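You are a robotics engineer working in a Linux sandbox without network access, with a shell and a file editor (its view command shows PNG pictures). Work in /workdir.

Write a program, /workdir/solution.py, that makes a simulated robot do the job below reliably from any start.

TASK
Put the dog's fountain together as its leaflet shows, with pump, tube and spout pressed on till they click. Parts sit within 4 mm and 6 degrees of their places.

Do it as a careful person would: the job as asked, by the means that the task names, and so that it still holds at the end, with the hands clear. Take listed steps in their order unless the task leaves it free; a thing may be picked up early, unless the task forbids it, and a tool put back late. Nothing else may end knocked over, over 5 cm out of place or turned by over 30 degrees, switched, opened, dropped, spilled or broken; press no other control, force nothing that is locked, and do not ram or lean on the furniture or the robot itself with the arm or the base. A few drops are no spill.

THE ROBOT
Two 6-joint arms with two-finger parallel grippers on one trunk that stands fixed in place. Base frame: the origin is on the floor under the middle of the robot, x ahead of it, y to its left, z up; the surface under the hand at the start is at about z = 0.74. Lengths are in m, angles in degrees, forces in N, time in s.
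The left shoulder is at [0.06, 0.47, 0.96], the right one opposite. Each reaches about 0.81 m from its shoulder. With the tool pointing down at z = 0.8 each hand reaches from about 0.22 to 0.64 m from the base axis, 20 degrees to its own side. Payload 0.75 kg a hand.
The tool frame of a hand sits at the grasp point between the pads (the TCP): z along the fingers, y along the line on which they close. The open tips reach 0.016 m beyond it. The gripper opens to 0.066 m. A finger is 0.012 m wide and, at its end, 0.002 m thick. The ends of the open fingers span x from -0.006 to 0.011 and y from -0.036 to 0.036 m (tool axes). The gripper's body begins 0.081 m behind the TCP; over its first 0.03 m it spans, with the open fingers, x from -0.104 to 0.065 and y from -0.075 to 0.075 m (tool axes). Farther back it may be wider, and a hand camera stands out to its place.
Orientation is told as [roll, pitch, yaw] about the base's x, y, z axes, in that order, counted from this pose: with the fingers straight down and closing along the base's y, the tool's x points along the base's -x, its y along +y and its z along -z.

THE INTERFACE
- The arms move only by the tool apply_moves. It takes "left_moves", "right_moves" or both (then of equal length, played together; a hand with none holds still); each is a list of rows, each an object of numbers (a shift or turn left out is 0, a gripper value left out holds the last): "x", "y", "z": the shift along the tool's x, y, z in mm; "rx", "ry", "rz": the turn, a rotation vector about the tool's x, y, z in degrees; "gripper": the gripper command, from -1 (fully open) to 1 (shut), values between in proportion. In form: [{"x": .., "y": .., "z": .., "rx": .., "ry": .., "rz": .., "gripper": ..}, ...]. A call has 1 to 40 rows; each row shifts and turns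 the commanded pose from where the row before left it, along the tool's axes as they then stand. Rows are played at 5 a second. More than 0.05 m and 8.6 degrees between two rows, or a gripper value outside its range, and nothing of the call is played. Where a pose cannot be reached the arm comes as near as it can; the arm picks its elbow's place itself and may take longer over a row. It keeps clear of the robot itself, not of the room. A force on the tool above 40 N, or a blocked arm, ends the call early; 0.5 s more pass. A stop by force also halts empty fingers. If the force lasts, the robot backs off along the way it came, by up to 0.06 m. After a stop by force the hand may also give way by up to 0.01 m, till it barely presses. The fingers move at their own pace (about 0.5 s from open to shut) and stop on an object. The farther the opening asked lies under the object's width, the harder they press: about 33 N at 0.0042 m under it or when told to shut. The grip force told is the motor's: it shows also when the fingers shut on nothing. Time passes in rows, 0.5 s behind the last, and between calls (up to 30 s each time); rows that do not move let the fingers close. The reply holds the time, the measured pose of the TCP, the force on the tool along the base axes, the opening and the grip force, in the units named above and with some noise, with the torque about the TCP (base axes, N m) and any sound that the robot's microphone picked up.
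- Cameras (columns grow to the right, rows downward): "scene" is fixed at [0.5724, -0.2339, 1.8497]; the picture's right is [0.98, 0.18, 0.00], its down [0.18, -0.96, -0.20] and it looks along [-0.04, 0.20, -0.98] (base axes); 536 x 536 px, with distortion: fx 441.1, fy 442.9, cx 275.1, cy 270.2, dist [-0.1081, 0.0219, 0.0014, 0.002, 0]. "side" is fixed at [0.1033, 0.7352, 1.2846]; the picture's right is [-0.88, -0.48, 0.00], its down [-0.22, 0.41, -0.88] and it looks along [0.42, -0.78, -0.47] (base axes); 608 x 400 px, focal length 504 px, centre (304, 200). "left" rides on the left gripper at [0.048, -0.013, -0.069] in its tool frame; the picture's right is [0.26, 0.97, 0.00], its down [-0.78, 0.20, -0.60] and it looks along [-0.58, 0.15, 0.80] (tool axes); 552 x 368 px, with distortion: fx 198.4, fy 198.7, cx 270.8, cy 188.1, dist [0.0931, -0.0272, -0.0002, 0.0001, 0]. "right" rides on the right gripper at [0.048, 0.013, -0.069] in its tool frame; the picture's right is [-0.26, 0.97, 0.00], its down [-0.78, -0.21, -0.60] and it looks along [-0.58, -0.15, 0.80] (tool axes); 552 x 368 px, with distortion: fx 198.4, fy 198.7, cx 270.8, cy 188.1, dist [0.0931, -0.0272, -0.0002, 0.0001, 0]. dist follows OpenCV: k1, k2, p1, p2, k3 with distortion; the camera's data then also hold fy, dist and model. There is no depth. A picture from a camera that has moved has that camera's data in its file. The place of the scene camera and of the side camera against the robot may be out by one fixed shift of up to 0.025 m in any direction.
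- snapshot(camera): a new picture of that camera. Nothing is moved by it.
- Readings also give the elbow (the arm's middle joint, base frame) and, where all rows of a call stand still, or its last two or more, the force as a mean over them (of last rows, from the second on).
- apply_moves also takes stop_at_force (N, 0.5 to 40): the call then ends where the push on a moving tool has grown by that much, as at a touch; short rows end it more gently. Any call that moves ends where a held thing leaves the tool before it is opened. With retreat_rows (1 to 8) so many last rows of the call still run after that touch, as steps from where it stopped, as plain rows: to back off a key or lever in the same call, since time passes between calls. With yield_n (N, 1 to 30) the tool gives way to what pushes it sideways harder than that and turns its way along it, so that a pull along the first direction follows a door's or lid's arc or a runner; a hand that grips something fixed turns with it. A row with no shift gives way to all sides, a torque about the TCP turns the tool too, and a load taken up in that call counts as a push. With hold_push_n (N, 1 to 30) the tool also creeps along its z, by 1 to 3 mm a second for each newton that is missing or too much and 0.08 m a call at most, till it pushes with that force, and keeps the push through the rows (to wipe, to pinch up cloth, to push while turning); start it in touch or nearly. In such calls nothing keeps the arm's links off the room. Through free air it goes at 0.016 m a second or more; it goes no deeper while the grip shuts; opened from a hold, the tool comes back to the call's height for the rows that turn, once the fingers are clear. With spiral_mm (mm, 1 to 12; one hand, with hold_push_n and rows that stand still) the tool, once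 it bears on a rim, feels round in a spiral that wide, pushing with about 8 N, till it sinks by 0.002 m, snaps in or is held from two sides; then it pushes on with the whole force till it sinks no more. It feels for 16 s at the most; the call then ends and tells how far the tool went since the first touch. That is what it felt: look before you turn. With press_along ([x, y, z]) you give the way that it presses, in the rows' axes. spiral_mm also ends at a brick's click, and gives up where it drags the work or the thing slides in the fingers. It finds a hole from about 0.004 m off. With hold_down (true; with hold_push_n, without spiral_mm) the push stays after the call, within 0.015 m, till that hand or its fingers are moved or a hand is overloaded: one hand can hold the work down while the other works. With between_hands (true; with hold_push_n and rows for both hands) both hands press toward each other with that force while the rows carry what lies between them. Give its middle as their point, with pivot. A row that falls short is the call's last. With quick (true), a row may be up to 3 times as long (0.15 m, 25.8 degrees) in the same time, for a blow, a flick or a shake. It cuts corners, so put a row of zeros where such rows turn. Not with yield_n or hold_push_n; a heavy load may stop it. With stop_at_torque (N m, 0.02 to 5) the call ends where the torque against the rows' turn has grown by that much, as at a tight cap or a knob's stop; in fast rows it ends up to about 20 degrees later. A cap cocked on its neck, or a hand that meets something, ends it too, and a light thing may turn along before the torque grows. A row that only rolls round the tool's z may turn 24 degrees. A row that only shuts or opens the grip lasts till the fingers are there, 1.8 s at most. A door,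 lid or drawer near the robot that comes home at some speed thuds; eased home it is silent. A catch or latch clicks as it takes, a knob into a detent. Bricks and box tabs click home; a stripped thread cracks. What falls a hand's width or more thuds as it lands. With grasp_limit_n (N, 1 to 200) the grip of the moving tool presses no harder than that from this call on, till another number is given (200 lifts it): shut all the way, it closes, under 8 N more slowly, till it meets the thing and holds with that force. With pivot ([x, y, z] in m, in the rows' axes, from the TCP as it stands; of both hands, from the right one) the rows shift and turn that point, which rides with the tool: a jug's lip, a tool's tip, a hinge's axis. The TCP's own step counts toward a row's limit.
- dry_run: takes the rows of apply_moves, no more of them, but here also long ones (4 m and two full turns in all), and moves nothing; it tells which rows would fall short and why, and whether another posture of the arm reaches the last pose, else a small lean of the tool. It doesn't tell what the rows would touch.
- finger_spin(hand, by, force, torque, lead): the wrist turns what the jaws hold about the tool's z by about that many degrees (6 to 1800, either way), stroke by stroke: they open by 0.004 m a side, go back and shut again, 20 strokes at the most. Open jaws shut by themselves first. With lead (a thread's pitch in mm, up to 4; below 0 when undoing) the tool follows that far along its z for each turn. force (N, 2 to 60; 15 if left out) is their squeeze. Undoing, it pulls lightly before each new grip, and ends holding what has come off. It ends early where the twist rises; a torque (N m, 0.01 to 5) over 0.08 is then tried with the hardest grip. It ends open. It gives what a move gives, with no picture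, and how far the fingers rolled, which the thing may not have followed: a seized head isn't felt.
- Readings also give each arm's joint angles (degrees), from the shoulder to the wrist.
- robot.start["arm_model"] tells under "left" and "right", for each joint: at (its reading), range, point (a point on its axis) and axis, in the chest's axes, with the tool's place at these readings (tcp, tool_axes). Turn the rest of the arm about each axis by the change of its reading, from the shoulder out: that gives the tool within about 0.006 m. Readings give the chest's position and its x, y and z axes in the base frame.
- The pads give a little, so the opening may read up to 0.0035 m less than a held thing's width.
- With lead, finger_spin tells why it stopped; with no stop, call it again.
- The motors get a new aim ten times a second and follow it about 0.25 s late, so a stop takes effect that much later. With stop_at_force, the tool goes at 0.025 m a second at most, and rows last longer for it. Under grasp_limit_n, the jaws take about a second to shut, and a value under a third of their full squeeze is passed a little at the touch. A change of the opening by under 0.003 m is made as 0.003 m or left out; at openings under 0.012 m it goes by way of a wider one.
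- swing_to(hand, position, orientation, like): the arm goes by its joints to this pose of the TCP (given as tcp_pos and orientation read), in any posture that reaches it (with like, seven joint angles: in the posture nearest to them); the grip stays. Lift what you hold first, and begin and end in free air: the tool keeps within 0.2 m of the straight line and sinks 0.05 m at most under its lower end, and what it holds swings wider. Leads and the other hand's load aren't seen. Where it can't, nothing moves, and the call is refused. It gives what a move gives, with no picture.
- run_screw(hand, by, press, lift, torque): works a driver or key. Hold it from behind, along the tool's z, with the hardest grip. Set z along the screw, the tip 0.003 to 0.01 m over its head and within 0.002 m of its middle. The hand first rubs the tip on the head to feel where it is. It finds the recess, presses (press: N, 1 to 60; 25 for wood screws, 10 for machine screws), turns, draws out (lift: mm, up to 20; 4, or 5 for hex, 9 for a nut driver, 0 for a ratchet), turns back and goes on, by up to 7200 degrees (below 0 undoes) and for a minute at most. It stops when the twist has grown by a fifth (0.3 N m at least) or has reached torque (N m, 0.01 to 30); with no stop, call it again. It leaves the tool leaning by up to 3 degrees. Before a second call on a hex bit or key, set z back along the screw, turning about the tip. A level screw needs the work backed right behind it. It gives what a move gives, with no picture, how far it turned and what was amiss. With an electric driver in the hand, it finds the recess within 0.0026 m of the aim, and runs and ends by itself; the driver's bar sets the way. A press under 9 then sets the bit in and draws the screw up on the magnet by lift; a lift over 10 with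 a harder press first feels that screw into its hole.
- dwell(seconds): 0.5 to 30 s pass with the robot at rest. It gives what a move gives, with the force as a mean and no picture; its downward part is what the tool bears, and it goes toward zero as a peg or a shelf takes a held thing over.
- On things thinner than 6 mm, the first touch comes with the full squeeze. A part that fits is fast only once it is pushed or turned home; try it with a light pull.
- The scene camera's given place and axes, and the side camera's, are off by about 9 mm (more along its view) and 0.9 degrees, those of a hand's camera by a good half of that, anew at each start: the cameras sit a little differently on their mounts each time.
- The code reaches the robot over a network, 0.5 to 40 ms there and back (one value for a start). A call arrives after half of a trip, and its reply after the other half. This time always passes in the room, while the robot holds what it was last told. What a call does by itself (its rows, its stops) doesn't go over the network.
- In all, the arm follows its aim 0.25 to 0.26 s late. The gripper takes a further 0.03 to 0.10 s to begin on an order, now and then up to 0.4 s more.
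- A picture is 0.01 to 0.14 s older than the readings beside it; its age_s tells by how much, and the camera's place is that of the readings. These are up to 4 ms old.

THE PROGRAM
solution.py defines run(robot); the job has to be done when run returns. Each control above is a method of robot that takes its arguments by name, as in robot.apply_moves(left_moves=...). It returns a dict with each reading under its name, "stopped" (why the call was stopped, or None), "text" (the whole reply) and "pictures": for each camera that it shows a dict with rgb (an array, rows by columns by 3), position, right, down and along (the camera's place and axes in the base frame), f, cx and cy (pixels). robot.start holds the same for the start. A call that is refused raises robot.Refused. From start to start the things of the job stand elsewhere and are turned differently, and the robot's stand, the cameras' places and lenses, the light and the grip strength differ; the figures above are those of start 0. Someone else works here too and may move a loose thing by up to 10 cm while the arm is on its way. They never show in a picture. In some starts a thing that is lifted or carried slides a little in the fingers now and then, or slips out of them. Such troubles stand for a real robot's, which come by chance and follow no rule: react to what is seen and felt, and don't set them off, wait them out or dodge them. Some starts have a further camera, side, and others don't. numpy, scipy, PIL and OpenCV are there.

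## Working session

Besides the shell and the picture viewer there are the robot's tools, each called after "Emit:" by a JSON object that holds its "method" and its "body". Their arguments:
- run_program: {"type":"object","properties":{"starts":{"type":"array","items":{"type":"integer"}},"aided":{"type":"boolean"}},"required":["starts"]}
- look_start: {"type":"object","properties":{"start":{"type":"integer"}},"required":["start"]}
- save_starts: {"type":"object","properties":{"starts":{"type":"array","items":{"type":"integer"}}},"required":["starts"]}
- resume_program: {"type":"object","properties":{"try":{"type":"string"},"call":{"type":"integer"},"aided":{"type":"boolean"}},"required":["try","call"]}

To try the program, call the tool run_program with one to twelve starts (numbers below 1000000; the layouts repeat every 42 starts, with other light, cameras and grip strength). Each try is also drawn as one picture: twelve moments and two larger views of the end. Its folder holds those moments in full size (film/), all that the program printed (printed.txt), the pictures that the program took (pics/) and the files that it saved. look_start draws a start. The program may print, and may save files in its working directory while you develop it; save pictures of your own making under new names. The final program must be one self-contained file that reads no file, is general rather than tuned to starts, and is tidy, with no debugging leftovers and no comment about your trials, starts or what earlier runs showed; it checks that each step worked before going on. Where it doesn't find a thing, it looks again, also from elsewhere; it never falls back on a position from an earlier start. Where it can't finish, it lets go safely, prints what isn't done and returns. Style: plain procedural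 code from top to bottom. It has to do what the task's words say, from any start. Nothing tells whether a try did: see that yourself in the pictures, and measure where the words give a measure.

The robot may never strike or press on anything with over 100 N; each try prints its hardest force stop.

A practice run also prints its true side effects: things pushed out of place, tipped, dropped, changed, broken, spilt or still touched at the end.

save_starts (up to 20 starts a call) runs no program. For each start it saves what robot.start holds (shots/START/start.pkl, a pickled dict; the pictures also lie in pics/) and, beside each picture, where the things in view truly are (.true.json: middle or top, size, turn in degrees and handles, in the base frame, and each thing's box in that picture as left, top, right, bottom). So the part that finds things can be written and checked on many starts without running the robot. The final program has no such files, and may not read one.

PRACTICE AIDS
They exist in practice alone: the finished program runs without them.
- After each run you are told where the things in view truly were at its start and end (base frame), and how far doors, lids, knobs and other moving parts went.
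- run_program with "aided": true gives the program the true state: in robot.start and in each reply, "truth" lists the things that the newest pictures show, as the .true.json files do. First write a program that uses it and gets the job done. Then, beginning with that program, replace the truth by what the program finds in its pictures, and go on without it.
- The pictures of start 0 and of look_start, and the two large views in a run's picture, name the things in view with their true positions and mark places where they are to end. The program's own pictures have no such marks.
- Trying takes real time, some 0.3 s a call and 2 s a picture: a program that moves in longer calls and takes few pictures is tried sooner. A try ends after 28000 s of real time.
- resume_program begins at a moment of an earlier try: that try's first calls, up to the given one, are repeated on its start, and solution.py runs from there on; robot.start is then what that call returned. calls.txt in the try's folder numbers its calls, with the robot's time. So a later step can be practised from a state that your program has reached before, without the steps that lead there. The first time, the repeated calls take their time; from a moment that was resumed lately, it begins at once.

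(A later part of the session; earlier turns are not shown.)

```bash
cd /workdir; sed -n 1081,1620p solution.py
```

```text
def blob_contrast(channel, radius):
    """How much a round patch stands out from all sides; an edge counts for little."""
    along_x, along_y = np.gradient(cv2.GaussianBlur(channel, (0, 0), 0.7 * radius / 0.002))
    (xx, xy), yy = np.gradient(along_x), np.gradient(along_y, axis=1)
    return -(xx + yy) - 0.7 * np.hypot(xx - yy, 2 * xy)


def peaks_of(contrast, allowed, radius, count):
    """The places of the highest peaks, on or near the board."""
    peaks = contrast >= cv2.dilate(contrast, np.ones((int(radius / 0.002) + 5,) * 2, np.uint8))
    peaks &= allowed & (beyond_footprint("board", place_of("board"), GROUND) < 0.08)
    return list(GROUND[peaks][np.argsort(-contrast[peaks])[:count]])


def likely_places(view, name):
    """Places where something stands out as this part would. From far off, all other parts' places are left out;
    from near by, only the small ones'. At first, all parts are expected on the board."""
    free = beyond_footprint("board", place_of("board"), GROUND) < (1 if view.camera in HANDS or world.overview else 0.03)
    for other, stay in world.parts.items():
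        solid = stay.kind == kind_of(name) or stay.base is None and (view.camera == "scene" or other not in FLOORS)
        if solid and other not in (name, "board", "peg", "basin" * (name in world.done)) and tilt_of(stay.pose) < 30 * DEG:
            free &= beyond_footprint(stay.kind, place_of(other), GROUND) > 4 * MM
    for tone, radius, height in SPOTS[kind_of(name)]:
        tones, shown = top_view(view, floor_under(name, GROUND) + height)
        channel = tones @ tone.astype(np.float32)
        contrast = rim_contrast(np.clip(channel, 0, 25) * shown) if name == "basin" else blob_contrast(channel, radius)
        yield from peaks_of(contrast, free & shown, radius, 3 if name == "basin" else 6)


def lying_tubes(view):
    """Poses at which an even bar of the tube's size stands out from both sides and from beyond its ends."""
    floor = floor_under("tube", GROUND)
    tones, shown = top_view(view, floor + 0.008)
    tones *= [1, 1.5, 1.5]
    contrasts = []
    for heading in HEADINGS[:18]:
        axes = about_z(heading)[:2, :2]
        box = np.all(np.abs((GROUND[:13, :13] - GROUND[6, 6]) @ axes) < [0.011, 0.004], axis=-1)
        means = cv2.filter2D(tones, -1, box / box.sum())

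        def difference(*offsets):
            first, second = (np.roll(means, np.round(axes @ offset / 2).astype(int), (0, 1)) for offset in offsets)
            return np.sqrt(cv2.transform((first - second) ** 2, np.ones((1, 3)))) ** 0.5

        sides = [np.minimum(difference((x, 0), (x, -13)), difference((x, 0), (x, 13))) for x in (-23, 0, 23)]
        ends = [difference((x, 0), (2.2 * x, 0)) for x in (-23, 23)]
        uneven = np.hypot(difference((0, 0), (-23, 0)), difference((0, 0), (23, 0)))
        contrasts.append((sum(sides + ends) - np.max(sides + ends, axis=0)) / 4 - 0.35 * uneven)
    for place in peaks_of(np.max(contrasts, axis=0), shown, 0.02, 8):
        cell = tuple(np.round((place - GROUND[0, 0]) / 0.002).astype(int))
        yield lying("tube", np.r_[place, floor[cell]], 90 * DEG, HEADINGS[np.argmax([contrast[cell] for contrast in contrasts])])


def lowered(kind, pose, ray, props):
    """The pose of a large part, moved along a ray till it bears on the board or on any of these points."""
    for _ in range(3):
        local = apply(inverse(pose), props)
        lift = local[beyond_footprint(kind, np.eye(4), local) < 0, 2].max(initial=BOARD_TOP - apply(pose, SHAPES[kind].hull)[:, 2].min())
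        pose = shifted(pose, ray * lift / ray[2])
    return pose


def leaning_poses(view, name, point):
    """How a large part may lean on other things, with its collar in line with a point; also if the tube is in the collar."""
    ray = camera_pose(view)[:3, 3] - point
    for passed in ("board", "tube")[:1 + (beyond_footprint("basin", place_of("basin"), point) < -0.04)]:
        props = np.concatenate([corners_of(other) for other in world.parts if other not in (name, "board", passed)])
        for side in np.arange(0, 360, 90) * DEG:
            turns = [[about_z(yaw + side) @ about_x(tilt * DEG) @ about_z(-side) for tilt in range(0, 55, 5)] for yaw in HEADINGS[:18]]
            yield [min((lowered(name, pose_of(point, axes) @ pose_of([0, 0, -0.02]), ray, props) for axes in tilts),
                       key=lambda pose: pose[2, 3] - 0.012 * tilt_of(pose)) for tilts in turns]


def change_in(view):
    """How much a picture of the scene camera differs from that of the last survey."""
    now, before = (top_view(each, BOARD_TOP + 0.02)[0] for each in (view, world.overview or view))
    return np.minimum(np.linalg.norm(cv2.GaussianBlur(now - before, (0, 0), 1.5), axis=-1), 30)


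def changed_places(view):
    return peaks_of(blob_contrast(change_in(view), 0.03), top_view(view, BOARD_TOP + 0.02)[1], 0.05, 2)


def collars(view, name):
    """Where the scene camera shows a new spot, light or dark, near the place where a large part was lost."""
    tones, shown = top_view(view, floor_under(name, GROUND) + 0.02)
    near = shown & (np.linalg.norm(GROUND - lost_at(name)[0], axis=-1) < 0.15)
    novelty = cv2.blur(change_in(view), (21, 21)) ** 2
    return [place for sign in (1, -1) for place in peaks_of(novelty * blob_contrast(sign * tones[..., 0], 0.01), near, 0.01, 5)]


def cover_large_edges(view):
    """Leave out the edges of the large things: two of them side by side look like the tube."""
    covered = view.covered.astype(np.uint8)
    for name in FLOORS.keys() & world.parts.keys():
        pose = inverse(camera_pose(view)) @ place_of(name)
        edges, gap = shown_edges(view, name, pose), 0.018 if name == "board" else 0.003
        lines = np.linspace(edges[:, 0] - gap * edges[:, 1], edges[:, 0] + gap * edges[:, 1], 15)
        covered[pixel_indices(view, project(view, apply(pose, lines)))] = 1
    view.covered = cv2.dilate(covered, np.ones((7, 7), np.uint8)) > 0
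    view.slopes.clear()


def find_askew(view, name, points):
    """The best fits of a part that has fallen over near one of the points: on a floor, and against something."""
    kind = kind_of(name)
    if not SHAPES[kind].round:
        places = np.array(collars(view, name) if view.camera == "scene" else points[:5, :2]).reshape(-1, 2)
        groups = [group for point in np.c_[places, floor_under(name, places) + 0.02] for group in leaning_poses(view, name, point)]
        return [best_fit(view, name, groups, doubt(5, 4, 4, 4))]
    fallen, propped = ([[lying(kind, point, tilt * DEG, heading) for heading in HEADINGS[::2]] for point in points[:7] for tilt in tilts]
                       for tilts in (FALLEN[kind], PROPPED[kind]))
    if kind == "tube":
        fallen = fallen[:1] + [[pose] for pose in lying_tubes(view)]
        cover_large_edges(view)
    return [best_fit(view, name, fallen, doubt(7, 1.5, 1.5, 6)), best_fit(view, name, propped, doubt(8, 6, 7, 6))]


def find(view, name, hints=()):
    """Search the whole picture for a part: upright, and from near by also in its seat or fallen over.
    A large part that was lost shows from far off how it leans."""
    kind, near = kind_of(name), view.camera in HANDS
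    form, places = SHAPES[kind], np.array([*hints, *likely_places(view, name)]).reshape(-1, 2)
    points = np.c_[places, floor_under(name, places)]
    yaws = [0] if form.round else np.arange(0, 180, 12) * DEG
    groups = [[pose_of(point, about_z(yaw)) for yaw in yaws] for point in points]
    if near and name in ORDER and name not in world.done and FITTINGS[kind].mate in ("basin", *world.done):
        groups += [[place_of("basin") @ seat] for seat in free_seats(name)]
    fit = best_fit(view, name, groups, doubt(8 if kind == "basin" else 6, 3, 0.5, 0.01 if form.round else 4))
    telling = near or not form.round and lost_at(name)
    if telling and name not in ("basin", *world.done) and not (fit and fit.share > 0.75):
        for askew in find_askew(view, name, points):
            if merit(askew) > 1.08 * merit(fit) and is_convincing(view, kind, askew):
                fit = askew
    if fit and (is_convincing(view, kind, fit) if near else fit.share > 0.45):
        adopt(view, name, fit)
        return fit


# ---------------------------------------------------------------- getting about

def held_by(hand):
    return next((name for name, stay in world.parts.items() if stay.base == hand), None)


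def safe_height(hand):
    """The height of the TCP from which hand and load pass over everything."""
    load = held_by(hand)
    top = max([BOARD_TOP + SHAPES["tube"].height] + [corners_of(name)[:, 2].max() for name in world.parts if name != load])
    hang = tool_pose(hand)[2, 3] - corners_of(load)[:, 2].min() if load else 0
    return top + max(hang, TIP) + 0.03


def rise(hand):
    now = tool_pose(hand)
    if now[2, 3] < safe_height(hand) - 8 * MM:
        glide(hand, raised(now, safe_height(hand) - now[2, 3]), 0.02)


def travel(hand, goal):
    """Up, across with the joints turning evenly, and down to the goal."""
    rise(hand)
    if world.arms[hand].adrift:
        anchor(hand)
    first, last = tool_pose(hand), within_reach(hand, raised(goal, max(0, safe_height(hand) - goal[2, 3])))
    start, end = world.arms[hand].q, joints_for(hand, last)
    count = int(max(gap_between(first, last)[0] / 0.035, np.abs(end - start).max() / (6 * DEG))) + 1
    poses = []
    for share in np.arange(1, count + 1) / count:
        pose = tool_pose(hand, start + share * (end - start))
        poses.append(within_reach(hand, raised(pose, first[2, 3] + share * (last[2, 3] - first[2, 3]) - pose[2, 3])))
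    follow(hand, poses)
    if last[2, 3] > goal[2, 3]:
        glide(hand, goal, 0.02)


def park(hand):
    """Out of the way of the other arm and of the scene camera."""
    heading = np.sign(SHOULDER[hand][1]) * 25 * DEG
    pose = pose_of(SHOULDER[hand] + about_z(heading) @ [0.25, 0, 0.02], hand_axes(heading))
    if gap_between(tool_pose(hand), pose)[0] > 0.06:
        travel(hand, pose)


def take_turn(hand):
    park(HANDS[1 - HANDS.index(hand)])


def viewpoint(hand, point, spin, lean, distance):
    """A pose from which the hand's camera sees a point clear of the fingers."""
    axes = hand_axes(bearing(hand, point) + spin * DEG, lean * DEG)
    pose = pose_of(point - axes @ (distance * unit(np.array([-0.22, 0, 1])) + mount(hand)[:3, 3]), axes)
    return within_reach(hand, raised(pose, max(0, safe_height(hand) + 0.01 - pose[2, 3])))


def distance_from(hand, point):
    return np.linalg.norm(np.asarray(point)[..., :2] - SHOULDER[hand][:2], axis=-1)


# ---------------------------------------------------------------- planning

def goes_on(mate, seat, entries, home, grip, width, reach, relay, clicks=False, sides=(0,)):
    """How a part goes onto its mate, all in mm: the height of its foot above the basin's, the heights above
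    that at which it enters something and under which it is in, the height and width at which it is held,
    how far beyond the arm's easy reach it can be fitted, and the cost of setting it down on the way."""
    return SimpleNamespace(mate=mate, seats=[pose_of([x * MM, 0, seat * MM]) for x in sides], entries=np.array(entries) * MM,
                           home=home * MM, grip=grip * MM, width=width * MM, reach=reach * MM, relay=relay, clicks=clicks)


FITTINGS = {"pump": goes_on("basin", 6, [4], 3.3, 19, 39.8, 65, 1.5, clicks=True),
            "ring": goes_on("pump", 11, [25], 6, 15, 57.6, 65, 1.5),
            "tube": goes_on("pump", 36, [10], 4.5, 42, 16, 115, 5, clicks=True),
            "tray": goes_on("tube", 46, [66, 29], 6, 19, 29.5, 115, 3),
            "filter": goes_on("tray", 50.4, [3.5], 2.5, 13.5, 52, 115, 1.5, sides=(-56, 56)),
            "plate": goes_on("tube", 68, [44, 7], 4.5, 22, 31.5, 125, 3),
            "cap": goes_on("tube", 102, [10], 5, 20, 41.5, 125, 1.5, clicks=True)}
ORDER = ("pump", "ring", "tube", "tray", "first filter", "second filter", "plate", "cap")
EASY_REACH = 0.58
MIDDLE = np.array([0.42, 0])                         # of the ground that both hands reach
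HAND_BOXES = (((-27, 27), (-80, 80), (-99, -71)), ((40, 67), (-30, 30), (-88, -61)),
              ((-125, -45), (-35, 35), (-140, -92)), ((-40, 40), (-40, 40), (-200, -110)))
HAND_BODY = np.concatenate([np.stack(np.meshgrid(*[np.linspace(low, high, (high - low) // 18 + 2) for low, high in box]), -1).reshape(-1, 3)
                            for box in HAND_BOXES]) * MM
TRUNK_FRONT, TRUNK_TOP = 0.19, 0.85                  # of the beam that carries the arms, with a margin
HEADINGS = np.arange(0, 360, 10) * DEG


def opening_for(name):
    """How wide the jaws open round a thing; less if it lies, as it may then be close to something."""
    if name == "basin":
        return 0.035
    return min(OPEN, FITTINGS[kind_of(name)].width + (0.01 if tilt_of(place_of(name)) > 45 * DEG else 0.018))


def hand_points(width):
    corners = finger_corners(width)
    rings = np.concatenate([corners, (corners + np.roll(corners, 1, axis=2)) / 2], axis=2)
    return np.concatenate([np.linspace(rings[:, :-1], rings[:, 1:], 4, endpoint=False).reshape(-1, 3), HAND_BODY])


def layout(name, pose):
    """Where everything is if this thing is at that pose."""
    carried = {other: pose @ stay.pose for other, stay in world.parts.items() if stay.base == name}
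    places = {**{other: place_of(other) for other in world.parts}, **carried, name: pose}
    return {**places, "corners": places["basin"]}


def clearance(tools, width, places):
    """The least gap from the hand at each of these poses to the table, the trunk and the things in their places."""
    points = np.einsum("nij,pj->npi", tools[:, :3, :3], hand_points(width)) + tools[:, None, :3, 3]
    gaps = np.minimum(points[..., 2] - (BOARD_TOP - 0.01), np.maximum(points[..., 0] - TRUNK_FRONT, points[..., 2] - TRUNK_TOP))
    for name, pose in places.items():
        form, local = SHAPES[kind_of(name)], apply(inverse(pose), points)
        near = (np.abs(local[..., 0]) < form.half[0] + 0.015) & (np.abs(local[..., 1]) < form.half[1] + 0.015)
        near &= local[..., 2] < form.height + 0.015
        gaps[near] = np.minimum(gaps[near], distance_to(kind_of(name), local[near]))
    return gaps.min(1)


def effort(hand, tools, slack=0.0):
    """How awkward these poses are for an arm, which must also be able to come to them from above."""
    lean, q = np.arccos(np.clip(-tools[..., 2, 2], -1, 1)) / DEG, joints_for(hand, tools) / DEG
    straightness = np.interp(stretch(hand, tools), [0.55, 0.562, 0.575, REACH], [0, 0.1, 0.45, 3])   # it makes the arm's aim unsteady
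    costs = straightness + (lean / 30) ** 2 + (q[..., 5] / 110) ** 2 + (q[..., 3] / 50) ** 2
    able = (lean < 58 + 1000 * slack) & reachable(hand, tools, slack) & reachable(hand, raised(tools, 0.05), slack)
    return np.where(able, costs, np.inf)


def pose_costs(hand, tools, width, places, slack=0.0, lifts=(0,)):
    """The cost of each of these poses of the hand, among things in their places. Slack eases the margins;
    the hand must also be clear when it is lifted by so much."""
    costs, gaps = effort(hand, tools, slack), np.full(tools.shape[:-2], RIM)
    for pose in world.shunned:
        likeness = np.sum(tools[..., :3, :3] * pose[:3, :3], axis=(-2, -1)) - 3
        costs += 4 * np.exp(3 * likeness) * (np.linalg.norm(tools[..., :3, 3] - pose[:3, 3], axis=-1) < 0.02)
    for lift in lifts:
        if (able := np.isfinite(costs)).any():
            gaps[able] = np.minimum(gaps[able], clearance(raised(tools[able], lift), width, places))
            costs[gaps < 1.5 * MM - slack / 2] = np.inf
    return costs + (np.maximum(0, 9 * MM - gaps) / (4 * MM)) ** 2


def straddles(tools, width):
    """Whether the basin's wall would come between the fingertips."""
    tips = np.array([(tools @ [0, side * width / 2, TIP, 1])[..., :3] for side in (-1, 1)])
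    inside = beyond_footprint("basin", place_of("basin"), tips) < -2 * MM
    return (inside[0] != inside[1]) & (tips[..., 2].min(0) < BOARD_TOP + SHAPES["basin"].height)


def grasp_costs(hand, name, pose, grasps, slack=0.0):
    """The cost of each way to hold a thing at this pose; a grasp is the tool's pose in the thing's frame."""
    tools, width = pose @ grasps, opening_for(name)
    costs = pose_costs(hand, tools, width, layout(name, pose), slack, (0, 0.01, 0.025) if is_askew(pose) else (0,))
    return costs if name == "basin" else np.where(straddles(tools, width), np.inf, costs)


def grasp_at(point, heading, lean):
    return pose_of(point, hand_axes(heading, lean)) @ pose_of(-PINCH)


def grasps_of(name, pose):
    """By heading and manner. The jaws close across the part's axis; one that has fallen over may be taken
    from any side, at other heights and by the very tips. The camera must not look straight down the tube."""
    kind = kind_of(name)
    leans, heights, depths = np.arange(-20, 56, 5), [FITTINGS[kind].grip], [0]
    if is_askew(pose):
        leans, depths = np.arange(-180, 180, 5), [0, -5.5 * MM]
        heights += {"tube": [0.012, 0.027, 0.054, 0.064], "cap": [0.015], "filter": [0.007]}.get(kind, [])
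    if kind == "tube":
        leans = leans[np.abs(wrap(leans + 30, 180)) >= 20]
    manners = [grasp_at([0, 0, height], 0, lean * DEG) @ pose_of([0, 0, depth]) for lean in leans for height in heights for depth in depths]
    return np.array([pose_of(0, about_z(heading)) for heading in HEADINGS])[:, None] @ manners


def cheapest(plans):
    return min((plan for plan in plans if plan and np.isfinite(plan.cost)), key=lambda plan: plan.cost, default=None)


def plan_move(name, source, targets, slack=0.0):
    """The easiest way to take a part from one pose to any of some others in one hand, or None."""
    grasps, plans = grasps_of(name, source), []
    for hand in HANDS:
        taking = grasp_costs(hand, name, source, grasps, slack)
        manners = np.isfinite(taking).any(0)
        for target in targets if manners.any() else []:
            giving = grasp_costs(hand, name, target, grasps[:, manners])
            giving = giving.min(0) if SHAPES[kind_of(name)].round else np.minimum(giving, np.roll(giving, len(HEADINGS) // 2, 0))
            costs = taking[:, manners] + giving
            best = np.unravel_index(np.argmin(costs), costs.shape)
            plans.append(SimpleNamespace(hand=hand, grasp=grasps[:, manners][best], target=target, cost=costs[best]))
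    return cheapest(plans)


def free_seats(name):
    taken = [world.parts[other].pose for other in world.done if kind_of(other) == kind_of(name)]
    return [seat for seat in FITTINGS[kind_of(name)].seats if all(gap_between(seat, pose)[0] > 0.03 for pose in taken)]


def plan_fitting(name, source):
    """The easiest way from a pose into a free seat, or None."""
    return plan_move(name, source, [place_of("basin") @ seat for seat in free_seats(name)])


def plan_release(hand, name, targets):
    """The easiest way to hold the part in a hand at one of these poses or their like turns, or None."""
    turns = np.array([pose_of(0, about_z(yaw)) for yaw in (HEADINGS if SHAPES[kind_of(name)].round else (0, np.pi))])
    places, plans = layout(name, place_of(name)), []
    del places[name]
    for target in targets:
        costs = pose_costs(hand, target @ turns @ inverse(world.parts[name].pose), opening_for(name), places, 6 * MM)
        plans.append(SimpleNamespace(target=target @ turns[np.argmin(costs)], cost=costs.min()))
    return cheapest(plans)


def room_at(name, places, yaw):
    """The gap that an upright thing would leave to all others at each of these places."""
    form = SHAPES[kind_of(name)]
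    gaps = np.full(places.shape[:-1], 0.1)
    for other, stay in world.parts.items():
        if other not in (name, "board") and stay.base is None:
            offsets = corners_of(other)[:, :2] - places[..., None, :]
            gaps = np.minimum(gaps, beyond_footprint(kind_of(name), pose_of(0, about_z(yaw)), offsets).min(-1))
            gaps = np.minimum(gaps, beyond_footprint(stay.kind, stay.pose, places) - form.half.min())
    return gaps


def strain(distance, kind):
    """A rough cost of working on a part at this distance from the shoulder."""
    share = np.maximum(distance - EASY_REACH, 0) / FITTINGS[kind].reach
    return 3 * share ** 2 + 40 * np.maximum(share - 1, 0)


def free_places(name, aside=False):
    """Poses on the board where a part could stand on its way to the basin, or out of the way; the handiest first."""
    kind, source, places = kind_of(name), place_of(name), GROUND[::8, ::8].reshape(-1, 2)
    form = SHAPES[kind]
    places = places[beyond_footprint("board", place_of("board"), places) < -min(form.half[0] + 0.015, 0.05)]
    first = min(HANDS, key=lambda hand: distance_from(hand, source[:3, 3]))
    basin = place_of("basin")[:3, 3]
    rough = np.min([strain(distance_from(hand, places), "pump") + strain(distance_from(hand, basin), kind) for hand in HANDS], axis=0)
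    if aside:
        rough = np.where(np.linalg.norm(places - MIDDLE, axis=1) < 0.22, np.inf, 0)
    rough += strain(distance_from(first, places), "cap") + np.linalg.norm(places - source[:2, 3], axis=1)
    choices = []
    for yaw in [0] if form.round else np.arange(0, 180, 20) * DEG:
        room = room_at(name, places, yaw)
        costs = np.where(room > 0.012, rough + (np.maximum(0, 0.06 - room) / 0.03) ** 2, np.inf)
        for _ in range(6 if form.round else 1):
            best = np.argmin(costs)
            choices.append((costs[best], pose_of([*places[best], BOARD_TOP], about_z(yaw))))
            costs[np.linalg.norm(places - places[best], axis=1) < 0.04] = np.inf
    return [spot for cost, spot in sorted(choices, key=lambda choice: choice[0]) if np.isfinite(cost)]


def plan_relay(name, direct_cost):
    """The easiest way to a free place from which the part is then much easier to fit, or None."""
    plans = []
    for spot in free_places(name):
        if (plan := plan_move(name, place_of(name), [spot])) and (onward := plan_fitting(name, spot)):
            plan.cost += onward.cost
            if onward.cost < direct_cost - 3 and plan.cost < direct_cost + 2:
                plans.append(plan)
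    return cheapest(plans)


def plan_clearing():
    """A small part that takes up the ground between the arms, and a way to put it aside; else two Nones."""
    away = {name: np.linalg.norm(place_of(name)[:2, 3] - MIDDLE) for name in ORDER
            if name not in world.done and SHAPES[kind_of(name)].round and name != "tube"}
    for name in sorted(away, key=away.get):
        if away[name] < 0.2 and (plan := plan_move(name, place_of(name), free_places(name, aside=True))):
            return name, plan
    return None, None


def askew_places(name):
    """Sets of poses at the free places: upright, then leaning ever more. A tube that does not stand, lies."""
    kind, spots = kind_of(name), free_places(name)
    yield spots
    for tilt in () if not SHAPES[kind].round else (90,) if kind == "tube" else (15, 30, 45, 60, 75, 90, 100, 145, 180):
        yield [lying(kind, spot[:3, 3], tilt * DEG, heading) for spot in spots[:3] for heading in HEADINGS[::3]]


def plan_righting(name, slack):
    """The way to a free place that leaves a fallen part the most upright, or else best placed for that."""
    kind, source = kind_of(name), place_of(name)
    if not any(np.isfinite(grasp_costs(hand, name, source, grasps_of(name, source), slack)).any() for hand in HANDS):
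        return None
    for spots in askew_places(name):
        if spots and tilt_of(spots[0]) > max(tilt_of(source) - 20 * DEG, 80 * DEG):
            tilt = tilt_of(spots[0]) - (90 if kind == "tube" else 60) * DEG
            onward = [plan_move(name, spot, [lying(kind, np.r_[spot[:2, 3], BOARD_TOP], tilt, 0)]) for spot in spots]
            spots = [spot for spot, plan in zip(spots, onward) if plan and plan.cost < cheapest(onward).cost + 3]
        if plan := plan_move(name, source, spots, slack):
            return plan
    return None


def plan_stroke(hand):
    """Poses of the shut fingers that draw the high side of a wedged ring outward from within, or None."""
    ring = place_of("ring")
    frame = pose_of(place_of("pump")[:3, 3], about_z(np.arctan2(-ring[1, 2], -ring[0, 2])))
    edge = apply(inverse(frame) @ ring, 0.0215 * unit(ring[2, :3] * [1, 1, 0]) + [0, 0, 0.022]) / MM
    over_nipple = [(x, 0, 43 + (11 - x) / 3) for x in np.arange(11, edge[0] - 11, -4)[::-1]]
    way = apply(frame, MM * np.array(over_nipple + [(11.5, 0, 36), (15, 0, 35), (18.5, 0, 34.5), (22, 0, 34), (22, 0, 34)]))
    tools = np.array([pose_of(way[-1], frame[:3, :3] @ about_y(aside * DEG) @ hand_axes(heading * DEG, lean * DEG))
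                      for heading in (-100, -90, -80, 80, 90, 100) for lean in range(-30, 31, 5) for aside in range(-20, 21, 10)])
    tools = tools @ pose_of(-FINGERTIPS)
    places = {name: place_of(name) for name in world.parts if name not in ("ring", "pump")}
    costs = pose_costs(hand, tools, 0, places) + (tools[:, :3, 2] @ frame[:3, 0] / 0.2) ** 2
    return [shifted(tools[np.argmin(costs)], point - way[-1]) for point in way] if np.isfinite(costs.min()) else None


def basin_costs(places, yaw, names, relays):
    """A rough cost of fitting these parts with the basin at each of the places, with or without setting them down on the way."""
    total = (np.maximum(0, 0.04 - room_at("basin", places, yaw)) / 0.035) ** 2
    for name in names:
        kind, source = kind_of(name), place_of(name)[:3, 3]
        for seat in FITTINGS[kind].seats:
            away = {hand: distance_from(hand, places + (about_z(yaw) @ seat[:3, 3])[:2]) for hand in HANDS}
            ways = [strain(np.maximum(away[hand], distance_from(hand, source)), kind) for hand in HANDS]
            ways += [strain(away[hand], kind) + FITTINGS[kind].relay for hand in HANDS if relays]
            total += np.min(ways, axis=0) / len(FITTINGS[kind].seats)
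    return total


def basin_grasps():
    """Pinches of the basin's wall."""
    x, y = SHAPES["basin"].half - 2 * MM
    walls = [([along, side * y, 0.062], 0) for side in (-1, 1) for along in (-0.05, 0, 0.05)]
    walls += [([side * x, along, 0.062], 90) for side in (-1, 1) for along in (-0.03, 0, 0.03)]
    return np.array([grasp_at(point, (heading + flip) * DEG, lean * DEG)
                     for point, heading in walls for flip in (0, 180) for lean in (-10, 0, 10, 20, 30)])


def plan_shift(names, gain, relays=True):
    """A slide of the basin to where these parts are easier to fit, if one is worth that much; else None."""
    now = place_of("basin")
    shifts = np.stack(np.meshgrid(*[np.arange(-0.2, 0.201, 0.01)] * 2), -1).reshape(-1, 2)
    shifts = shifts[beyond_footprint("board", place_of("board"), now[:2, 3] + shifts) < -0.04]
    present = basin_costs(now[None, :2, 3], yaw_of(now), names, relays)[0]
    least_room = min(0.012, room_at("basin", now[None, :2, 3], yaw_of(now))[0] - MM)
    choices = []
    for swing in np.arange(-45, 46, 15) * DEG:
        costs = basin_costs(now[:2, 3] + shifts, yaw_of(now) + swing, names, relays)
        costs += 3 * np.linalg.norm(shifts, axis=1) + 0.7 * abs(swing)
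        free = np.flatnonzero(costs < present - gain)
        for share in np.linspace(1, 0.1, 10):
            room = room_at("basin", now[:2, 3] + share * shifts[free], yaw_of(now) + share * swing)
            free = free[room > (0.012 if share == 1 else least_room)]
        choices += [(costs[i], pose_of(now[:3, 3] + [*shifts[i], 0], about_z(swing) @ now[:3, :3])) for i in free]
    grasps = basin_grasps()
    off_middle = np.abs(grasps @ np.r_[PINCH, 1])[:, :2].min(1)
    taking = {hand: grasp_costs(hand, "basin", now, grasps) + off_middle / 0.05 for hand in HANDS}
    for _, target in sorted(choices, key=lambda choice: choice[0])[:150]:
        plans = []
        for hand in HANDS:
            if len(able := np.flatnonzero(np.isfinite(taking[hand]))):
                costs = taking[hand][able] + grasp_costs(hand, "basin", target, grasps[able])
                plans.append(SimpleNamespace(hand=hand, grasp=grasps[able[np.argmin(costs)]], target=target, cost=costs.min()))
        if plan := cheapest(plans):
            return plan
    return None


# ---------------------------------------------------------------- looking

# How a part may have moved since it was last seen: if loose; if in a hand or on the basin; at any time in a hand.
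SHIFTS = [doubt(8, 1, 1, 4)]
SLIPS = [doubt(1, 1, 1, 11), doubt(1, 3, 9, 3), doubt(1, 9, 3, 3), doubt(4, 8, 12, 5)]
CREEP = np.r_[np.array([0.25, 0.15, 2.5]) * MM, np.array([0.5, 1.5, 1.5]) * DEG]
# A ring that has caught on the pump: its tilt, and how far its middle is then beside and above the pump's foot.
WEDGES = np.array([(8, 1.1, 24), (12, 1.3, 27.5), (17, 2.2, 29.5), (22, 3.7, 30), (29, 6, 30.5),
                   (36, 8.6, 30), (45, 15, 29.5), (54, 20, 29)]) * [DEG, MM, MM]


def picture(camera):
    """Pictures lag behind the readings, so the arms come to rest first."""
    take_readings(world.robot.dwell(seconds=0.5))
    reply = world.robot.snapshot(camera=camera)
    listen(reply)
    return view_from(camera, reply["pictures"][camera])


def is_expected(fit):
    return fit is not None and fit.surprise < 25


def resting_stay(name):
    """The stay that changes when this part is moved: a fitted part goes with the basin."""
    return world.parts["basin" if name in world.done else name]


def lose(name):
    """Forget where a part is, but not where it was."""
    world.losses.insert(0, (name, middle_of(kind_of(name), place_of(name))[:2]))
    del world.parts[name]


def refute(name):
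```

```bash
cd /workdir; sed -n 1621,2175p solution.py
```

```text
    """What was taken for this part is something else."""
    world.refuted.append((kind_of(name), place_of(name)))
    lose(name)


def loosen(stay, deviation):
    """Allow for a thing having shifted by about so much since it was last seen."""
    pose = stay.pose
    if stay.base is None:
        pose, at_rest = resting(stay.kind, pose)
        deviation = np.r_[deviation[:2], at_rest[2:5], deviation[5]]
    loosened = new_stay(stay.name, pose, deviation, stay.base)
    loosened.seen = stay.seen
    return loosened


def worth(fit):
    """How well a fit matches, less for its being far from what was expected."""
    return fit.share - max(fit.surprise - 8, 0) / 100 if is_expected(fit) else 0


def sight_moved(view, name):
    """Look for a thing where it should be. If it is in a hand or fits poorly there, see whether it has moved."""
    fit, mover = sight(view, name), resting_stay(name)
    held = mover.base in HANDS
    for deviation in SHIFTS if mover.base is None else SLIPS:
        if held or worth(fit) < 0.65:
            before = dict(world.parts), list(world.stays), world.spread
            loosen(mover, deviation)
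            if worth(other := sight(view, name)) > worth(fit) + 0.05 and (other.share > 0.55 or not held):
                fit = other
            else:
                world.parts, world.stays, world.spread = before
    return fit


def look(hand, *wanted, fingers=False):
    """Learn from all that a hand's camera shows. Returns whether it shows the wanted things."""
    view = picture(hand)
    if fingers:
        sight_fingers(view)
    eye, missing = camera_pose(view)[:3, 3], set(wanted)
    names = [name for name in PARTS if name in world.parts and world.parts[name].base in (None, "basin", hand)]
    for name in sorted(names, key=lambda name: np.linalg.norm(place_of(name)[:3, 3] - eye) ** 2 / SHAPES[kind_of(name)].half[0]):
        before, stay = dict(world.parts), world.parts[name]
        fit = sight_moved(view, name) if name in wanted else sight(view, name)
        if is_expected(fit) and fit.matched > 15 and (stay.seen or stay.base or is_convincing(view, stay.kind, fit)):
            record(view, world.parts[name], fit)
            resting_stay(name).seen = True
            missing.discard(name)
            if fingers or name in wanted:
                solve(2)
        else:
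            world.parts = before
    solve(2)
    for name in missing:
        resting_stay(name).seen = False
    return not missing


def look_for_wedge(hand):
    """Whether the ring is seen to have caught on the pump; if so, its place is taken from the picture."""
    world.parts.pop("ring", None)
    look(hand)
    view, pump, seat = picture(hand), place_of("pump"), place_of("basin") @ FITTINGS["ring"].seats[0]
    leaning = [pose_of([beside, 0, above], about_y(tilt)) @ pose_of([0, 0, -0.011]) for tilt, beside, above in WEDGES]
    groups = [[pump @ pose_of(0, about_z(heading)) @ pose for heading in HEADINGS[::2]] for pose in leaning]
    fit = best_fit(view, "ring", groups + [[seat]], doubt(1, 1.2, 2, 3))
    if fit and fit.share > 0.55 and (pose := camera_pose(view) @ fit.pose)[2, 3] > seat[2, 3] + 2.2 * MM:
        record(view, new_stay("ring", pose, doubt(2, 2, 3, 2)), fit)
        world.parts["ring"].seen = True
    return "ring" in world.parts


def look_at(hand, name, spin=0, lean=15, distance=0.24, **options):
    take_turn(hand)
    travel(hand, viewpoint(hand, middle_of(kind_of(name), place_of(name)), spin, lean, distance))
    return look(hand, name, **options)


def nearest_hand(place):
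    return min(HANDS, key=lambda hand: distance_from(hand, place))


def fountain_top():
    """The large part by which the fountain shows from above."""
    return next((name for name in ("plate", "tray") if name in world.done), "basin")


def loose_parts():
    """The fountain as far as it is built, and the parts that are not yet fitted."""
    return [fountain_top()] + [name for name in PARTS[1:] if name not in world.done]


def behind_arms(view, point):
    """Whether an arm is in the way of the camera's view of a point."""
    joints = np.array([[*links(hand, arm.q)[2][1:4], tool_pose(hand)[:3, 3]] for hand, arm in world.arms.items()])
    bones = np.linspace(joints[:, :-1], joints[:, 1:], 10).reshape(-1, 3)
    return np.linalg.norm(np.linspace(camera_pose(view)[:3, 3], point, 60)[:, None] - bones, axis=-1).min() < 0.07


def overlook():
    """With both arms out of the way, bring the loose parts' places up to date from the scene camera."""
    for hand in HANDS:
        park(hand)
    view = picture("scene")
    if "board" not in world.parts and not find_board(view):
        raise Trouble("the board is not in sight")
    gone = [name for name in loose_parts() if name not in world.parts or not is_expected(sight(view, name))]
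    former = {name: world.parts.pop(name) for name in gone if name != fountain_top() and name in world.parts}
    for name in gone:
        unclear = name in former and (is_askew(former[name].pose) or behind_arms(view, former[name].pose[:3, 3]))
        if unclear or not find(view, name) and name in former:
            world.parts[name] = former[name]
            former[name].seen = False
    return view


def sweep(name, overview):
    """Search for a part with the hands' cameras, from ever other sides: at the likely places, then all along the board."""
    places = lost_at(name)[:2]
    places += changed_places(overview) if world.overview else []
    places += [place_of("basin")[:2, 3]] * 3 if "basin" in world.parts else []
    places += list(likely_places(overview, name))[:3]
    places += [apply(place_of("board"), [x, y, 0])[:2] for y in (0.3, 0.1, -0.1, -0.3) for x in (-0.08, 0.08)]
    for place in places:
        hand = nearest_hand(place)
        take_turn(hand)
        travel(hand, viewpoint(hand, np.r_[place, BOARD_TOP], next(world.spins), -3, 0.26 if SHAPES[kind_of(name)].round else 0.33))
        if find(picture(hand), name, [place]):
            return True
    return False


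def verify(name):
    """Whether a part has been seen from near by where it is taken to be, or can be seen there now."""
    if name not in world.parts:
        return False
    hand = nearest_hand(place_of(name)[:3, 3])
    angles = ((70, -5), (-60, 0), (130, -5), (-130, -5), (0, -10)) if is_askew(place_of(name)) else ((0, 15), (40, 25))
    return resting_stay(name).seen or any(look_at(hand, name, spin, lean) for spin, lean in angles)


def locate(name, overview):
    """Whether a part can be made sure of: where it is taken to be, at the next likeliest places, or after a search."""
    for count in range(9):
        if verify(name):
            return True
        refuted = name in world.parts and name != fountain_top()
        if refuted:
            refute(name)
        if not (refuted and count < 2 and find(overview, name) or sweep(name, overview)):
            break
    return False


def is_buried(name):
    """Whether a small part is taken to be under a large one that has fallen on it, and which is fitted first."""
    earlier = [other for other in ("tray", "plate") if other in world.parts and other not in world.done
               and name in ORDER[ORDER.index(other) + 1:]]
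    return name in world.parts and any(beyond_footprint(other, place_of(other), place_of(name)[:3, 3]) < 0.01 for other in earlier)


def survey():
    """Make sure of where the loose parts are: found from above and seen from near by."""
    view = overlook()
    missing = next((name for name in loose_parts() if not (is_buried(name) or locate(name, view))), None)
    world.refuted.clear()
    if missing:
        raise Trouble(f"the {missing} is not in sight")
    world.overview = view


def get_bearings():
    """Learn each arm's errors by looking at a large part from several sides."""
    overlook()
    for hand in HANDS:
        large = [name for name in ("tray", "plate", "basin") if name in world.parts]
        if not large:
            raise Trouble("the fountain's parts are not in sight")
        name = min(large, key=lambda name: distance_from(hand, place_of(name)[:3, 3]))
        for spin, lean in ((0, 15), (70, 0), (-45, 30)):
            look_at(hand, name, spin, lean, fingers=True)
        take_turn(hand)
        travel(hand, viewpoint(hand, apply(place_of("board"), [-0.06, 0, 0]), 0, 15, 0.24))
        look(hand)
    survey()
    new_stay("peg", place_of("tube"), doubt(1, 1, 1, 1))


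# ---------------------------------------------------------------- handling

# Where to try for an opening that was missed. Pictures leave most doubt along the tool's x.
GROPING = np.array([(0, 0, 0), (-2, 0, 0), (2, 0, 0), (0.5, 1.5, 0), (-0.5, -1.5, 0),
                    (-4, 0, 0), (4, 0, 0), (-2, 1.7, 0), (2, -1.7, 0)]) * MM


def fumble(name, reason, imagined=False):
    """Give up a grasp. If nothing was there, or after a second failure at one place, the part is searched for afresh."""
    place = middle_of(kind_of(name), place_of(name))
    world.parts[name].seen = False
    if imagined:
        refute(name)
    elif name != "basin" and any(other == name and np.linalg.norm(place - earlier) < 0.05 for other, earlier in world.fumbles):
        lose(name)
    world.fumbles.append((name, place))
    raise Trouble(reason)


def approach(hand, name, grasp):
    """Bring the open jaws down round a thing, looking on the way. The grasp stays shunned unless it comes to hold."""
    take_turn(hand)
    set_jaws(hand, opening_for(name))
    planned = place_of(name) @ grasp
    world.shunned.append(planned)
    above = corners_of(name)[:, 2].max() - apply(planned, PINCH)[2] + 0.014
    travel(hand, raised(planned, above + 0.025))
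    for height in (above + 0.025, above):
        # From here, a part that has fallen over may well be hidden.
        there = look(hand, name) or is_askew(place_of(name))
        goal = place_of(name) @ grasp
        distance, angle = gap_between(goal, planned)
        if not (there and distance < 0.02 and angle < 15 * DEG and reachable(hand, goal, 0.012)):
            fumble(name, f"the {name} is not where it was")
        if height > above:
            glide(hand, raised(goal, above), 0.01)
        if not (free := settle(hand, raised(goal, above), PINCH, 1.5 * MM, 4 * MM)):
            break
    if not free or sink(hand, goal, PINCH, 2 * MM) > 5 * MM:
        fumble(name, f"the fingers do not get down round the {name}")
    settle(hand, goal, PINCH, 0.9 * MM, 1.2 * MM)


def is_held(hand, name):
    """The opening tells; as the jaws stop short on the foam, there the squeeze or the picture has to."""
    if name == "ring":
        return world.arms[hand].squeeze > 0.4 or world.parts[name].seen
    return abs(world.arms[hand].width + 1.2 * MM - FITTINGS[kind_of(name)].width) < 3 * MM


def pick_up(hand, name, grasp):
    fitting = FITTINGS[kind_of(name)]
    approach(hand, name, grasp)
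    if name == "ring":
        # The foam is only nipped; the jaws take a while to come to rest on it.
        set_jaws(hand, 0.05, grasp_limit_n=1.5)
        take_readings(world.robot.dwell(seconds=2.5))
    else:
        set_jaws(hand, 0, grasp_limit_n=200)
    if not is_held(hand, name):
        empty = world.arms[hand].width < 1.5 * MM
        set_jaws(hand, opening_for(name))
        fumble(name, f"the fingers did not get hold of the {name}", empty and is_askew(place_of(name)))
    world.shunned.pop()
    held = inverse(tool_pose(hand)) @ place_of(name)
    held = shifted(held, [0, -apply(held, [0, 0, fitting.grip])[1], 0])
    world.source = place_of(name)
    new_stay(name, held, CREEP, hand)
    glide(hand, raised(tool_pose(hand), 0.02), 0.005)
    rise(hand)
    check_hold(hand, name, np.r_[np.array([0.6, 0.4, 2.5]) * MM, np.array([1.5, 3, 3]) * DEG])


def check_hold(hand, name, deviation=CREEP):
    """Look at the part in a hand, and make sure that it is still there."""
    loosen(world.parts[name], deviation)
    look(hand, name)
    if not is_held(hand, name):
        raise Trouble(f"the {name} has slipped in the fingers")


def look_at_fountain(hand):
    """Take the fountain's place afresh, as this hand sees it from where it is."""
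    loosen(world.parts["basin"], doubt(1.5, 1, 1, 0.7))
    if name := held_by(hand):
        loosen(world.parts[name], CREEP)
    look(hand, *filter(None, [name]), fountain_top())
    if not world.parts["basin"].seen:
        raise Trouble("the basin is not where it was")


def let_go(hand, name):
    """Open the jaws and draw the hand straight up."""
    pose = place_of(name)
    set_jaws(hand, opening_for(name))
    glide(hand, raised(tool_pose(hand), SHAPES[kind_of(name)].height * (name != "basin") / 2 + 0.04), 0.01)
    return pose


def set_down(hand, name, spots=()):
    """Put the part in a hand down on the board: at one of these poses, or else wherever that can be done."""
    plans = (plan_release(hand, name, choice) for choice in chain([spots], askew_places(name), [[world.source]]))
    if not (plan := next(filter(None, plans), None)):
        raise Trouble(f"there is no room to set the {name} down")
    travel(hand, raised(plan.target @ inverse(world.parts[name].pose), 0.03))
    loosen(world.parts[name], CREEP)
    look(hand, name)
    goal, foot = plan.target @ inverse(world.parts[name].pose), world.parts[name].pose[:3, 3]
    glide(hand, raised(goal, 0.018), 0.01)
    sink(hand, goal, foot, -4 * MM)
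    relax(hand)
    loosen(new_stay(name, let_go(hand, name), SHIFTS[0]), SHIFTS[0])
    look(hand, name)


def shift_basin(plan):
    """Pinch the basin's wall, lift that side a little and slide it over the board."""
    hand = plan.hand
    approach(hand, "basin", plan.grasp)
    set_jaws(hand, 0, grasp_limit_n=200)
    if not 1.5 * MM < world.arms[hand].width < 9 * MM:
        raise Trouble("the fingers did not get hold of the basin")
    world.shunned.pop()
    goal = plan.target @ inverse(place_of("basin")) @ tool_pose(hand)
    glide(hand, raised(tool_pose(hand), 0.012), 0.004)
    glide(hand, raised(goal, 0.012), 0.01)
    lead = np.zeros(3)
    for _ in range(2):
        lead += (goal[:3, 3] - tool_pose(hand)[:3, 3]) * [0.9, 0.9, 0]
        follow(hand, [shifted(raised(goal, 0.012), lead)])
    glide(hand, raised(tool_pose(hand), goal[2, 3] - tool_pose(hand)[2, 3]), 0.004)
    new_stay("basin", resting("basin", tool_pose(hand) @ inverse(goal) @ plan.target)[0], doubt(8, 0.3, 0.2, 5))
    let_go(hand, "basin")
    look(hand, "basin")


def aim(name, seat):
    """The tool's pose that brings the held part to its seat, in line with what it goes onto."""
    mate = FITTINGS[kind_of(name)].mate
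    pose = place_of("basin") @ seat
    if mate != "basin":
        top = [seat[0, 3], 0, SHAPES[mate].height]
        off = apply(place_of(mate), top) - apply(place_of("basin") @ FITTINGS[mate].seats[0], top)
        pose = shifted(pose, off * [1, 1, 0])
    return pose @ inverse(world.parts[name].pose)


def feed_in(hand, name, seat, offset):
    """Line the held part up above each opening and lower it. Returns how high above its seat it came to rest."""
    fitting, large = FITTINGS[kind_of(name)], not SHAPES[kind_of(name)].round
    for number, entry in enumerate(fitting.entries):
        if number == 0:
            glide(hand, raised(aim(name, seat), entry + 9 * MM), 0.01)
            check_hold(hand, name)
            goal, foot = shifted(aim(name, seat), offset), world.parts[name].pose[:3, 3]
        elif (height := sink(hand, goal, foot, entry + 7 * MM)) > entry + 10 * MM:
            return height
        settle(hand, raised(goal, entry + 5 * MM), foot, 1.5 * MM if number else 0.5 * MM, 2 * MM, (0.4 if large else 3) * DEG)
    if name == "ring":
        return twist_on(hand, goal, foot, entry)
    height = sink(hand, goal, foot, -4 * MM)
    return rock_in(hand, goal, foot, height) if large and height > 1.5 * MM else height


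def twisted(goal, foot, degrees):
    """The tool's pose that turns the held part about its upright axis."""
    return pose_of(apply(goal, foot), about_z(degrees * DEG) @ goal[:3, :3]) @ pose_of(-foot)


def rock_in(hand, goal, foot, height):
    """A large part that rests high has a corner on the basin's rim: turn it to and fro till it drops, and lower it."""
    for twist in (1.5, 3, 0, -1.5, -3, 0):
        nudge(hand, raised(twisted(goal, foot, twist), height - 4 * MM), foot, free=False)
        if height_over(hand, goal, foot) < height - 2 * MM:
            break
    return sink(hand, twisted(goal, foot, twist), foot, -4 * MM)


def twist_on(hand, goal, foot, entry):
    """The nipped ring is too narrow for the pump: let it round out at the mouth, and twist it down in loose jaws."""
    sink(hand, goal, foot, entry - 1.5 * MM)
    settle(hand, raised(goal, entry - MM), foot, MM, 2.5 * MM, 5 * DEG)
    set_jaws(hand, 0.0545, grasp_limit_n=200)
    take_readings(world.robot.dwell(seconds=1))
    for height, twist in ((19, 8), (14, -8), (9, 8), (6, 0)):
        nudge(hand, raised(twisted(goal, foot, twist), height * MM), foot, free=False)
    return 0


def press_home(hand, name, seat, clicks):
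    """Push harder and harder till the click. The wrist leans against any drift to the side."""
    q, start, foot = world.arms[hand].q.copy(), tool_pose(hand), world.parts[name].pose[:3, 3]
    middle = apply(between(start, aim(name, seat), 0.5), PINCH)
    for force in range(9, 40, 3):
        now = apply(tool_pose(hand), PINCH)
        drift = now - middle
        astray = np.hypot(*drift[:2]) > 4.5 * MM or drift[2] < -8 * MM or gap_between(start, tool_pose(hand))[1] > 7 * DEG
        if world.clicks > clicks or astray:
            break
        q[[3, 4]] -= 0.5 * np.linalg.solve(jacobian(hand, q, now)[:2, [3, 4]], drift[:2])
        bear_down(hand, q, foot, force)
    return world.clicks > clicks


def insert(hand, name, seat):
    """Put the part in a hand into its seat."""
    fitting, clicks = FITTINGS[kind_of(name)], world.clicks
    travel(hand, raised(aim(name, seat), max(fitting.entries[0] + 0.025, 0.06)))
    if SHAPES[kind_of(name)].round:
        look_at_fountain(hand)
    if not any(feed_in(hand, name, seat, about_z(yaw_of(tool_pose(hand))) @ offset) < fitting.home for offset in GROPING):
        raise Trouble(f"the {name} does not go in")
    clicked = fitting.clicks and press_home(hand, name, seat, clicks)
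    if name != "ring":
        relax(hand)
    if fitting.clicks and not clicked:
        raise Trouble(f"the {name} does not click")
    let_go(hand, name)
    confirm(hand, name, seat)


def off_seat(name, pose, seat):
    """How far a part is off its seat, both given in the basin's frame, as a share of what is allowed.
    A large part that is even a little aslant has caught on an edge."""
    off = apply(pose, [0, 0, 0.01]) - apply(seat, [0, 0, 0.01])
    slant = (6 if SHAPES[kind_of(name)].round else 1.4) * DEG
    return max(np.hypot(off[0], off[1]) / (3.4 * MM), abs(off[2]) / (3.4 * MM), tilt_of(pose) / slant)


def confirm(hand, name, seat):
    """Count a part as fitted if it has clicked or is seen to sit in its seat; else it is loose again."""
    seat = pose_of(seat[:3, 3])
    if FITTINGS[kind_of(name)].clicks:
        new_stay(name, seat, doubt(0.3, 0.5, 0.5, 0.1), "basin")
    else:
        loosen(world.parts["basin"], doubt(2, 1, 1, 1))
        if name == "ring":
            free_ring(hand)
        new_stay(name, seat, doubt(2, 3, 3, 2), "basin")
        if not (look(hand, name) or look_at(hand, name)):
            lose(name)
            raise Trouble(f"the {name} is not in its seat")
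        stay = world.parts[name]
        if off_seat(name, stay.pose, seat) > 1:
            new_stay(name, place_of(name), doubt(2, 2, 3, 2)).seen = True
            raise Trouble(f"the {name} does not sit right")
        stay.guess, stay.weight = seat, np.diag(doubt(1.2, 1, 0.5, 1) ** -2)
        solve()
    world.done.append(name)


def free_ring(hand):
    """As long as the ring is seen to be wedged on the pump, stroke it level with the shut fingers."""
    for _ in range(4):
        if not look_for_wedge(hand):
            return
        if not (poses := plan_stroke(hand)):
            break
        set_jaws(hand, 0, grasp_limit_n=200)
        travel(hand, raised(poses[0], 0.025))
        settle(hand, raised(poses[0], 0.012), FINGERTIPS, 1.2 * MM, 3 * MM, 5 * DEG)
        for pose in poses:
            nudge(hand, pose, FINGERTIPS, free=False)
        glide(hand, raised(tool_pose(hand), 0.055), 0.01)
        set_jaws(hand, OPEN)
    raise Trouble("the ring is wedged on the pump")


# ---------------------------------------------------------------- the job

def fetch(name):
    """Take a part in the hand that can fit it, or else do what makes that possible."""
    fitting, place = FITTINGS[kind_of(name)], place_of(name)
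    if name in ("pump", "ring", "tube", "tray") and not any(map(over_basin, loose_parts()[1:])):
        coming = ORDER[ORDER.index(name):3 if name != "tray" else None]
        if plan := plan_shift(coming, 1.5 if name in ("pump", "tray") else 5):
            return shift_basin(plan)
    plan = plan_fitting(name, place)
    moved, relay = name, None
    if tilt_of(place) > (35 if plan and name != "tube" else 10) * DEG:
        relay = plan_righting(name, 0) or plan_righting(name, 4 * MM) or plan_righting(name, 8 * MM)
    elif plan is None or plan.cost > 6 + fitting.relay:
        relay = plan_relay(name, plan.cost if plan else np.inf)
        if not (plan or relay):
            moved, relay = plan_clearing()
    if relay:
        pick_up(relay.hand, moved, relay.grasp)
        return set_down(relay.hand, moved, [relay.target])
    if plan is None:
        if shift := plan_shift([name], 0.5, relays=False):
            return shift_basin(shift)
        raise Trouble(f"there is no way to bring the {name} to its seat")
    if not SHAPES[kind_of(name)].round and not over_basin(name):
        # The part will hide the basin, so look at that first from where the hand will then be.
        take_turn(plan.hand)
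        tools = np.array([plan.target @ pose_of(0, about_z(yaw)) @ plan.grasp for yaw in (0, np.pi)])
        travel(plan.hand, raised(tools[np.argmin(effort(plan.hand, tools))], fitting.entries[0] + 0.02))
        look_at_fountain(plan.hand)
    pick_up(plan.hand, name, plan.grasp)


def over_basin(name):
    return beyond_footprint("basin", place_of("basin"), place_of(name)[:3, 3]) < 0


def advance(name):
    """One move on the way to having this part in its place."""
    if "peg" not in world.parts:
        get_bearings()
    survey()
    pose = inverse(place_of("basin")) @ place_of(name)
    for seat in free_seats(name):
        seated = off_seat(name, pose, seat) < 0.85 and not FITTINGS[kind_of(name)].clicks
        if seated or name == "ring" and np.hypot(*middle_of(name, pose)[:2]) < 0.025:
            look_at(hand := nearest_hand(place_of(name)[:3, 3]), name, distance=0.16)
            return confirm(hand, name, seat)
    fetch(name)
    if (hand := world.parts[name].base) in HANDS:
        if plan := plan_release(hand, name, [place_of("basin") @ seat for seat in free_seats(name)]):
            return insert(hand, name, inverse(place_of("basin")) @ plan.target)
        world.shunned.append(world.source @ inverse(world.parts[name].pose))
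        raise Trouble(f"the {name} cannot be fitted as it is held")


def regroup():
    """After a mishap: put down what a hand still holds, and lift both hands clear."""
    for hand, arm in world.arms.items():
        if (name := held_by(hand)) and (arm.width < 1.5 * MM or (name == "ring" or arm.adrift) and not is_held(hand, name)):
            lose(name)
        if name := held_by(hand):
            look(hand, name)
            set_down(hand, name)
        elif arm.width < 0.01:
            set_jaws(hand, opening_for("basin"))
        rise(hand)
        set_jaws(hand, OPEN)


def attempt(step, *arguments):
    try:
        step(*arguments)
    except (Trouble, world.robot.Refused, np.linalg.LinAlgError) as trouble:
        print(f"Trouble: {trouble}.")
        return False
    return True


def build():
    for name in ORDER[len(world.done):]:
        for _ in range(10):
            if name not in world.done and not attempt(advance, name) and not any(attempt(regroup) for _ in range(3)):
                break
        if name not in world.done:
            break
    for hand in HANDS:
        attempt(set_jaws, hand, OPEN)
        attempt(park, hand)
    left = [name for name in ORDER if name not in world.done]
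    print(f"Not fitted: {', '.join(left)}." if left else "The fountain is put together.")


def run(robot):
    world.robot = robot
    start_knowledge(robot.start)
    build()
```

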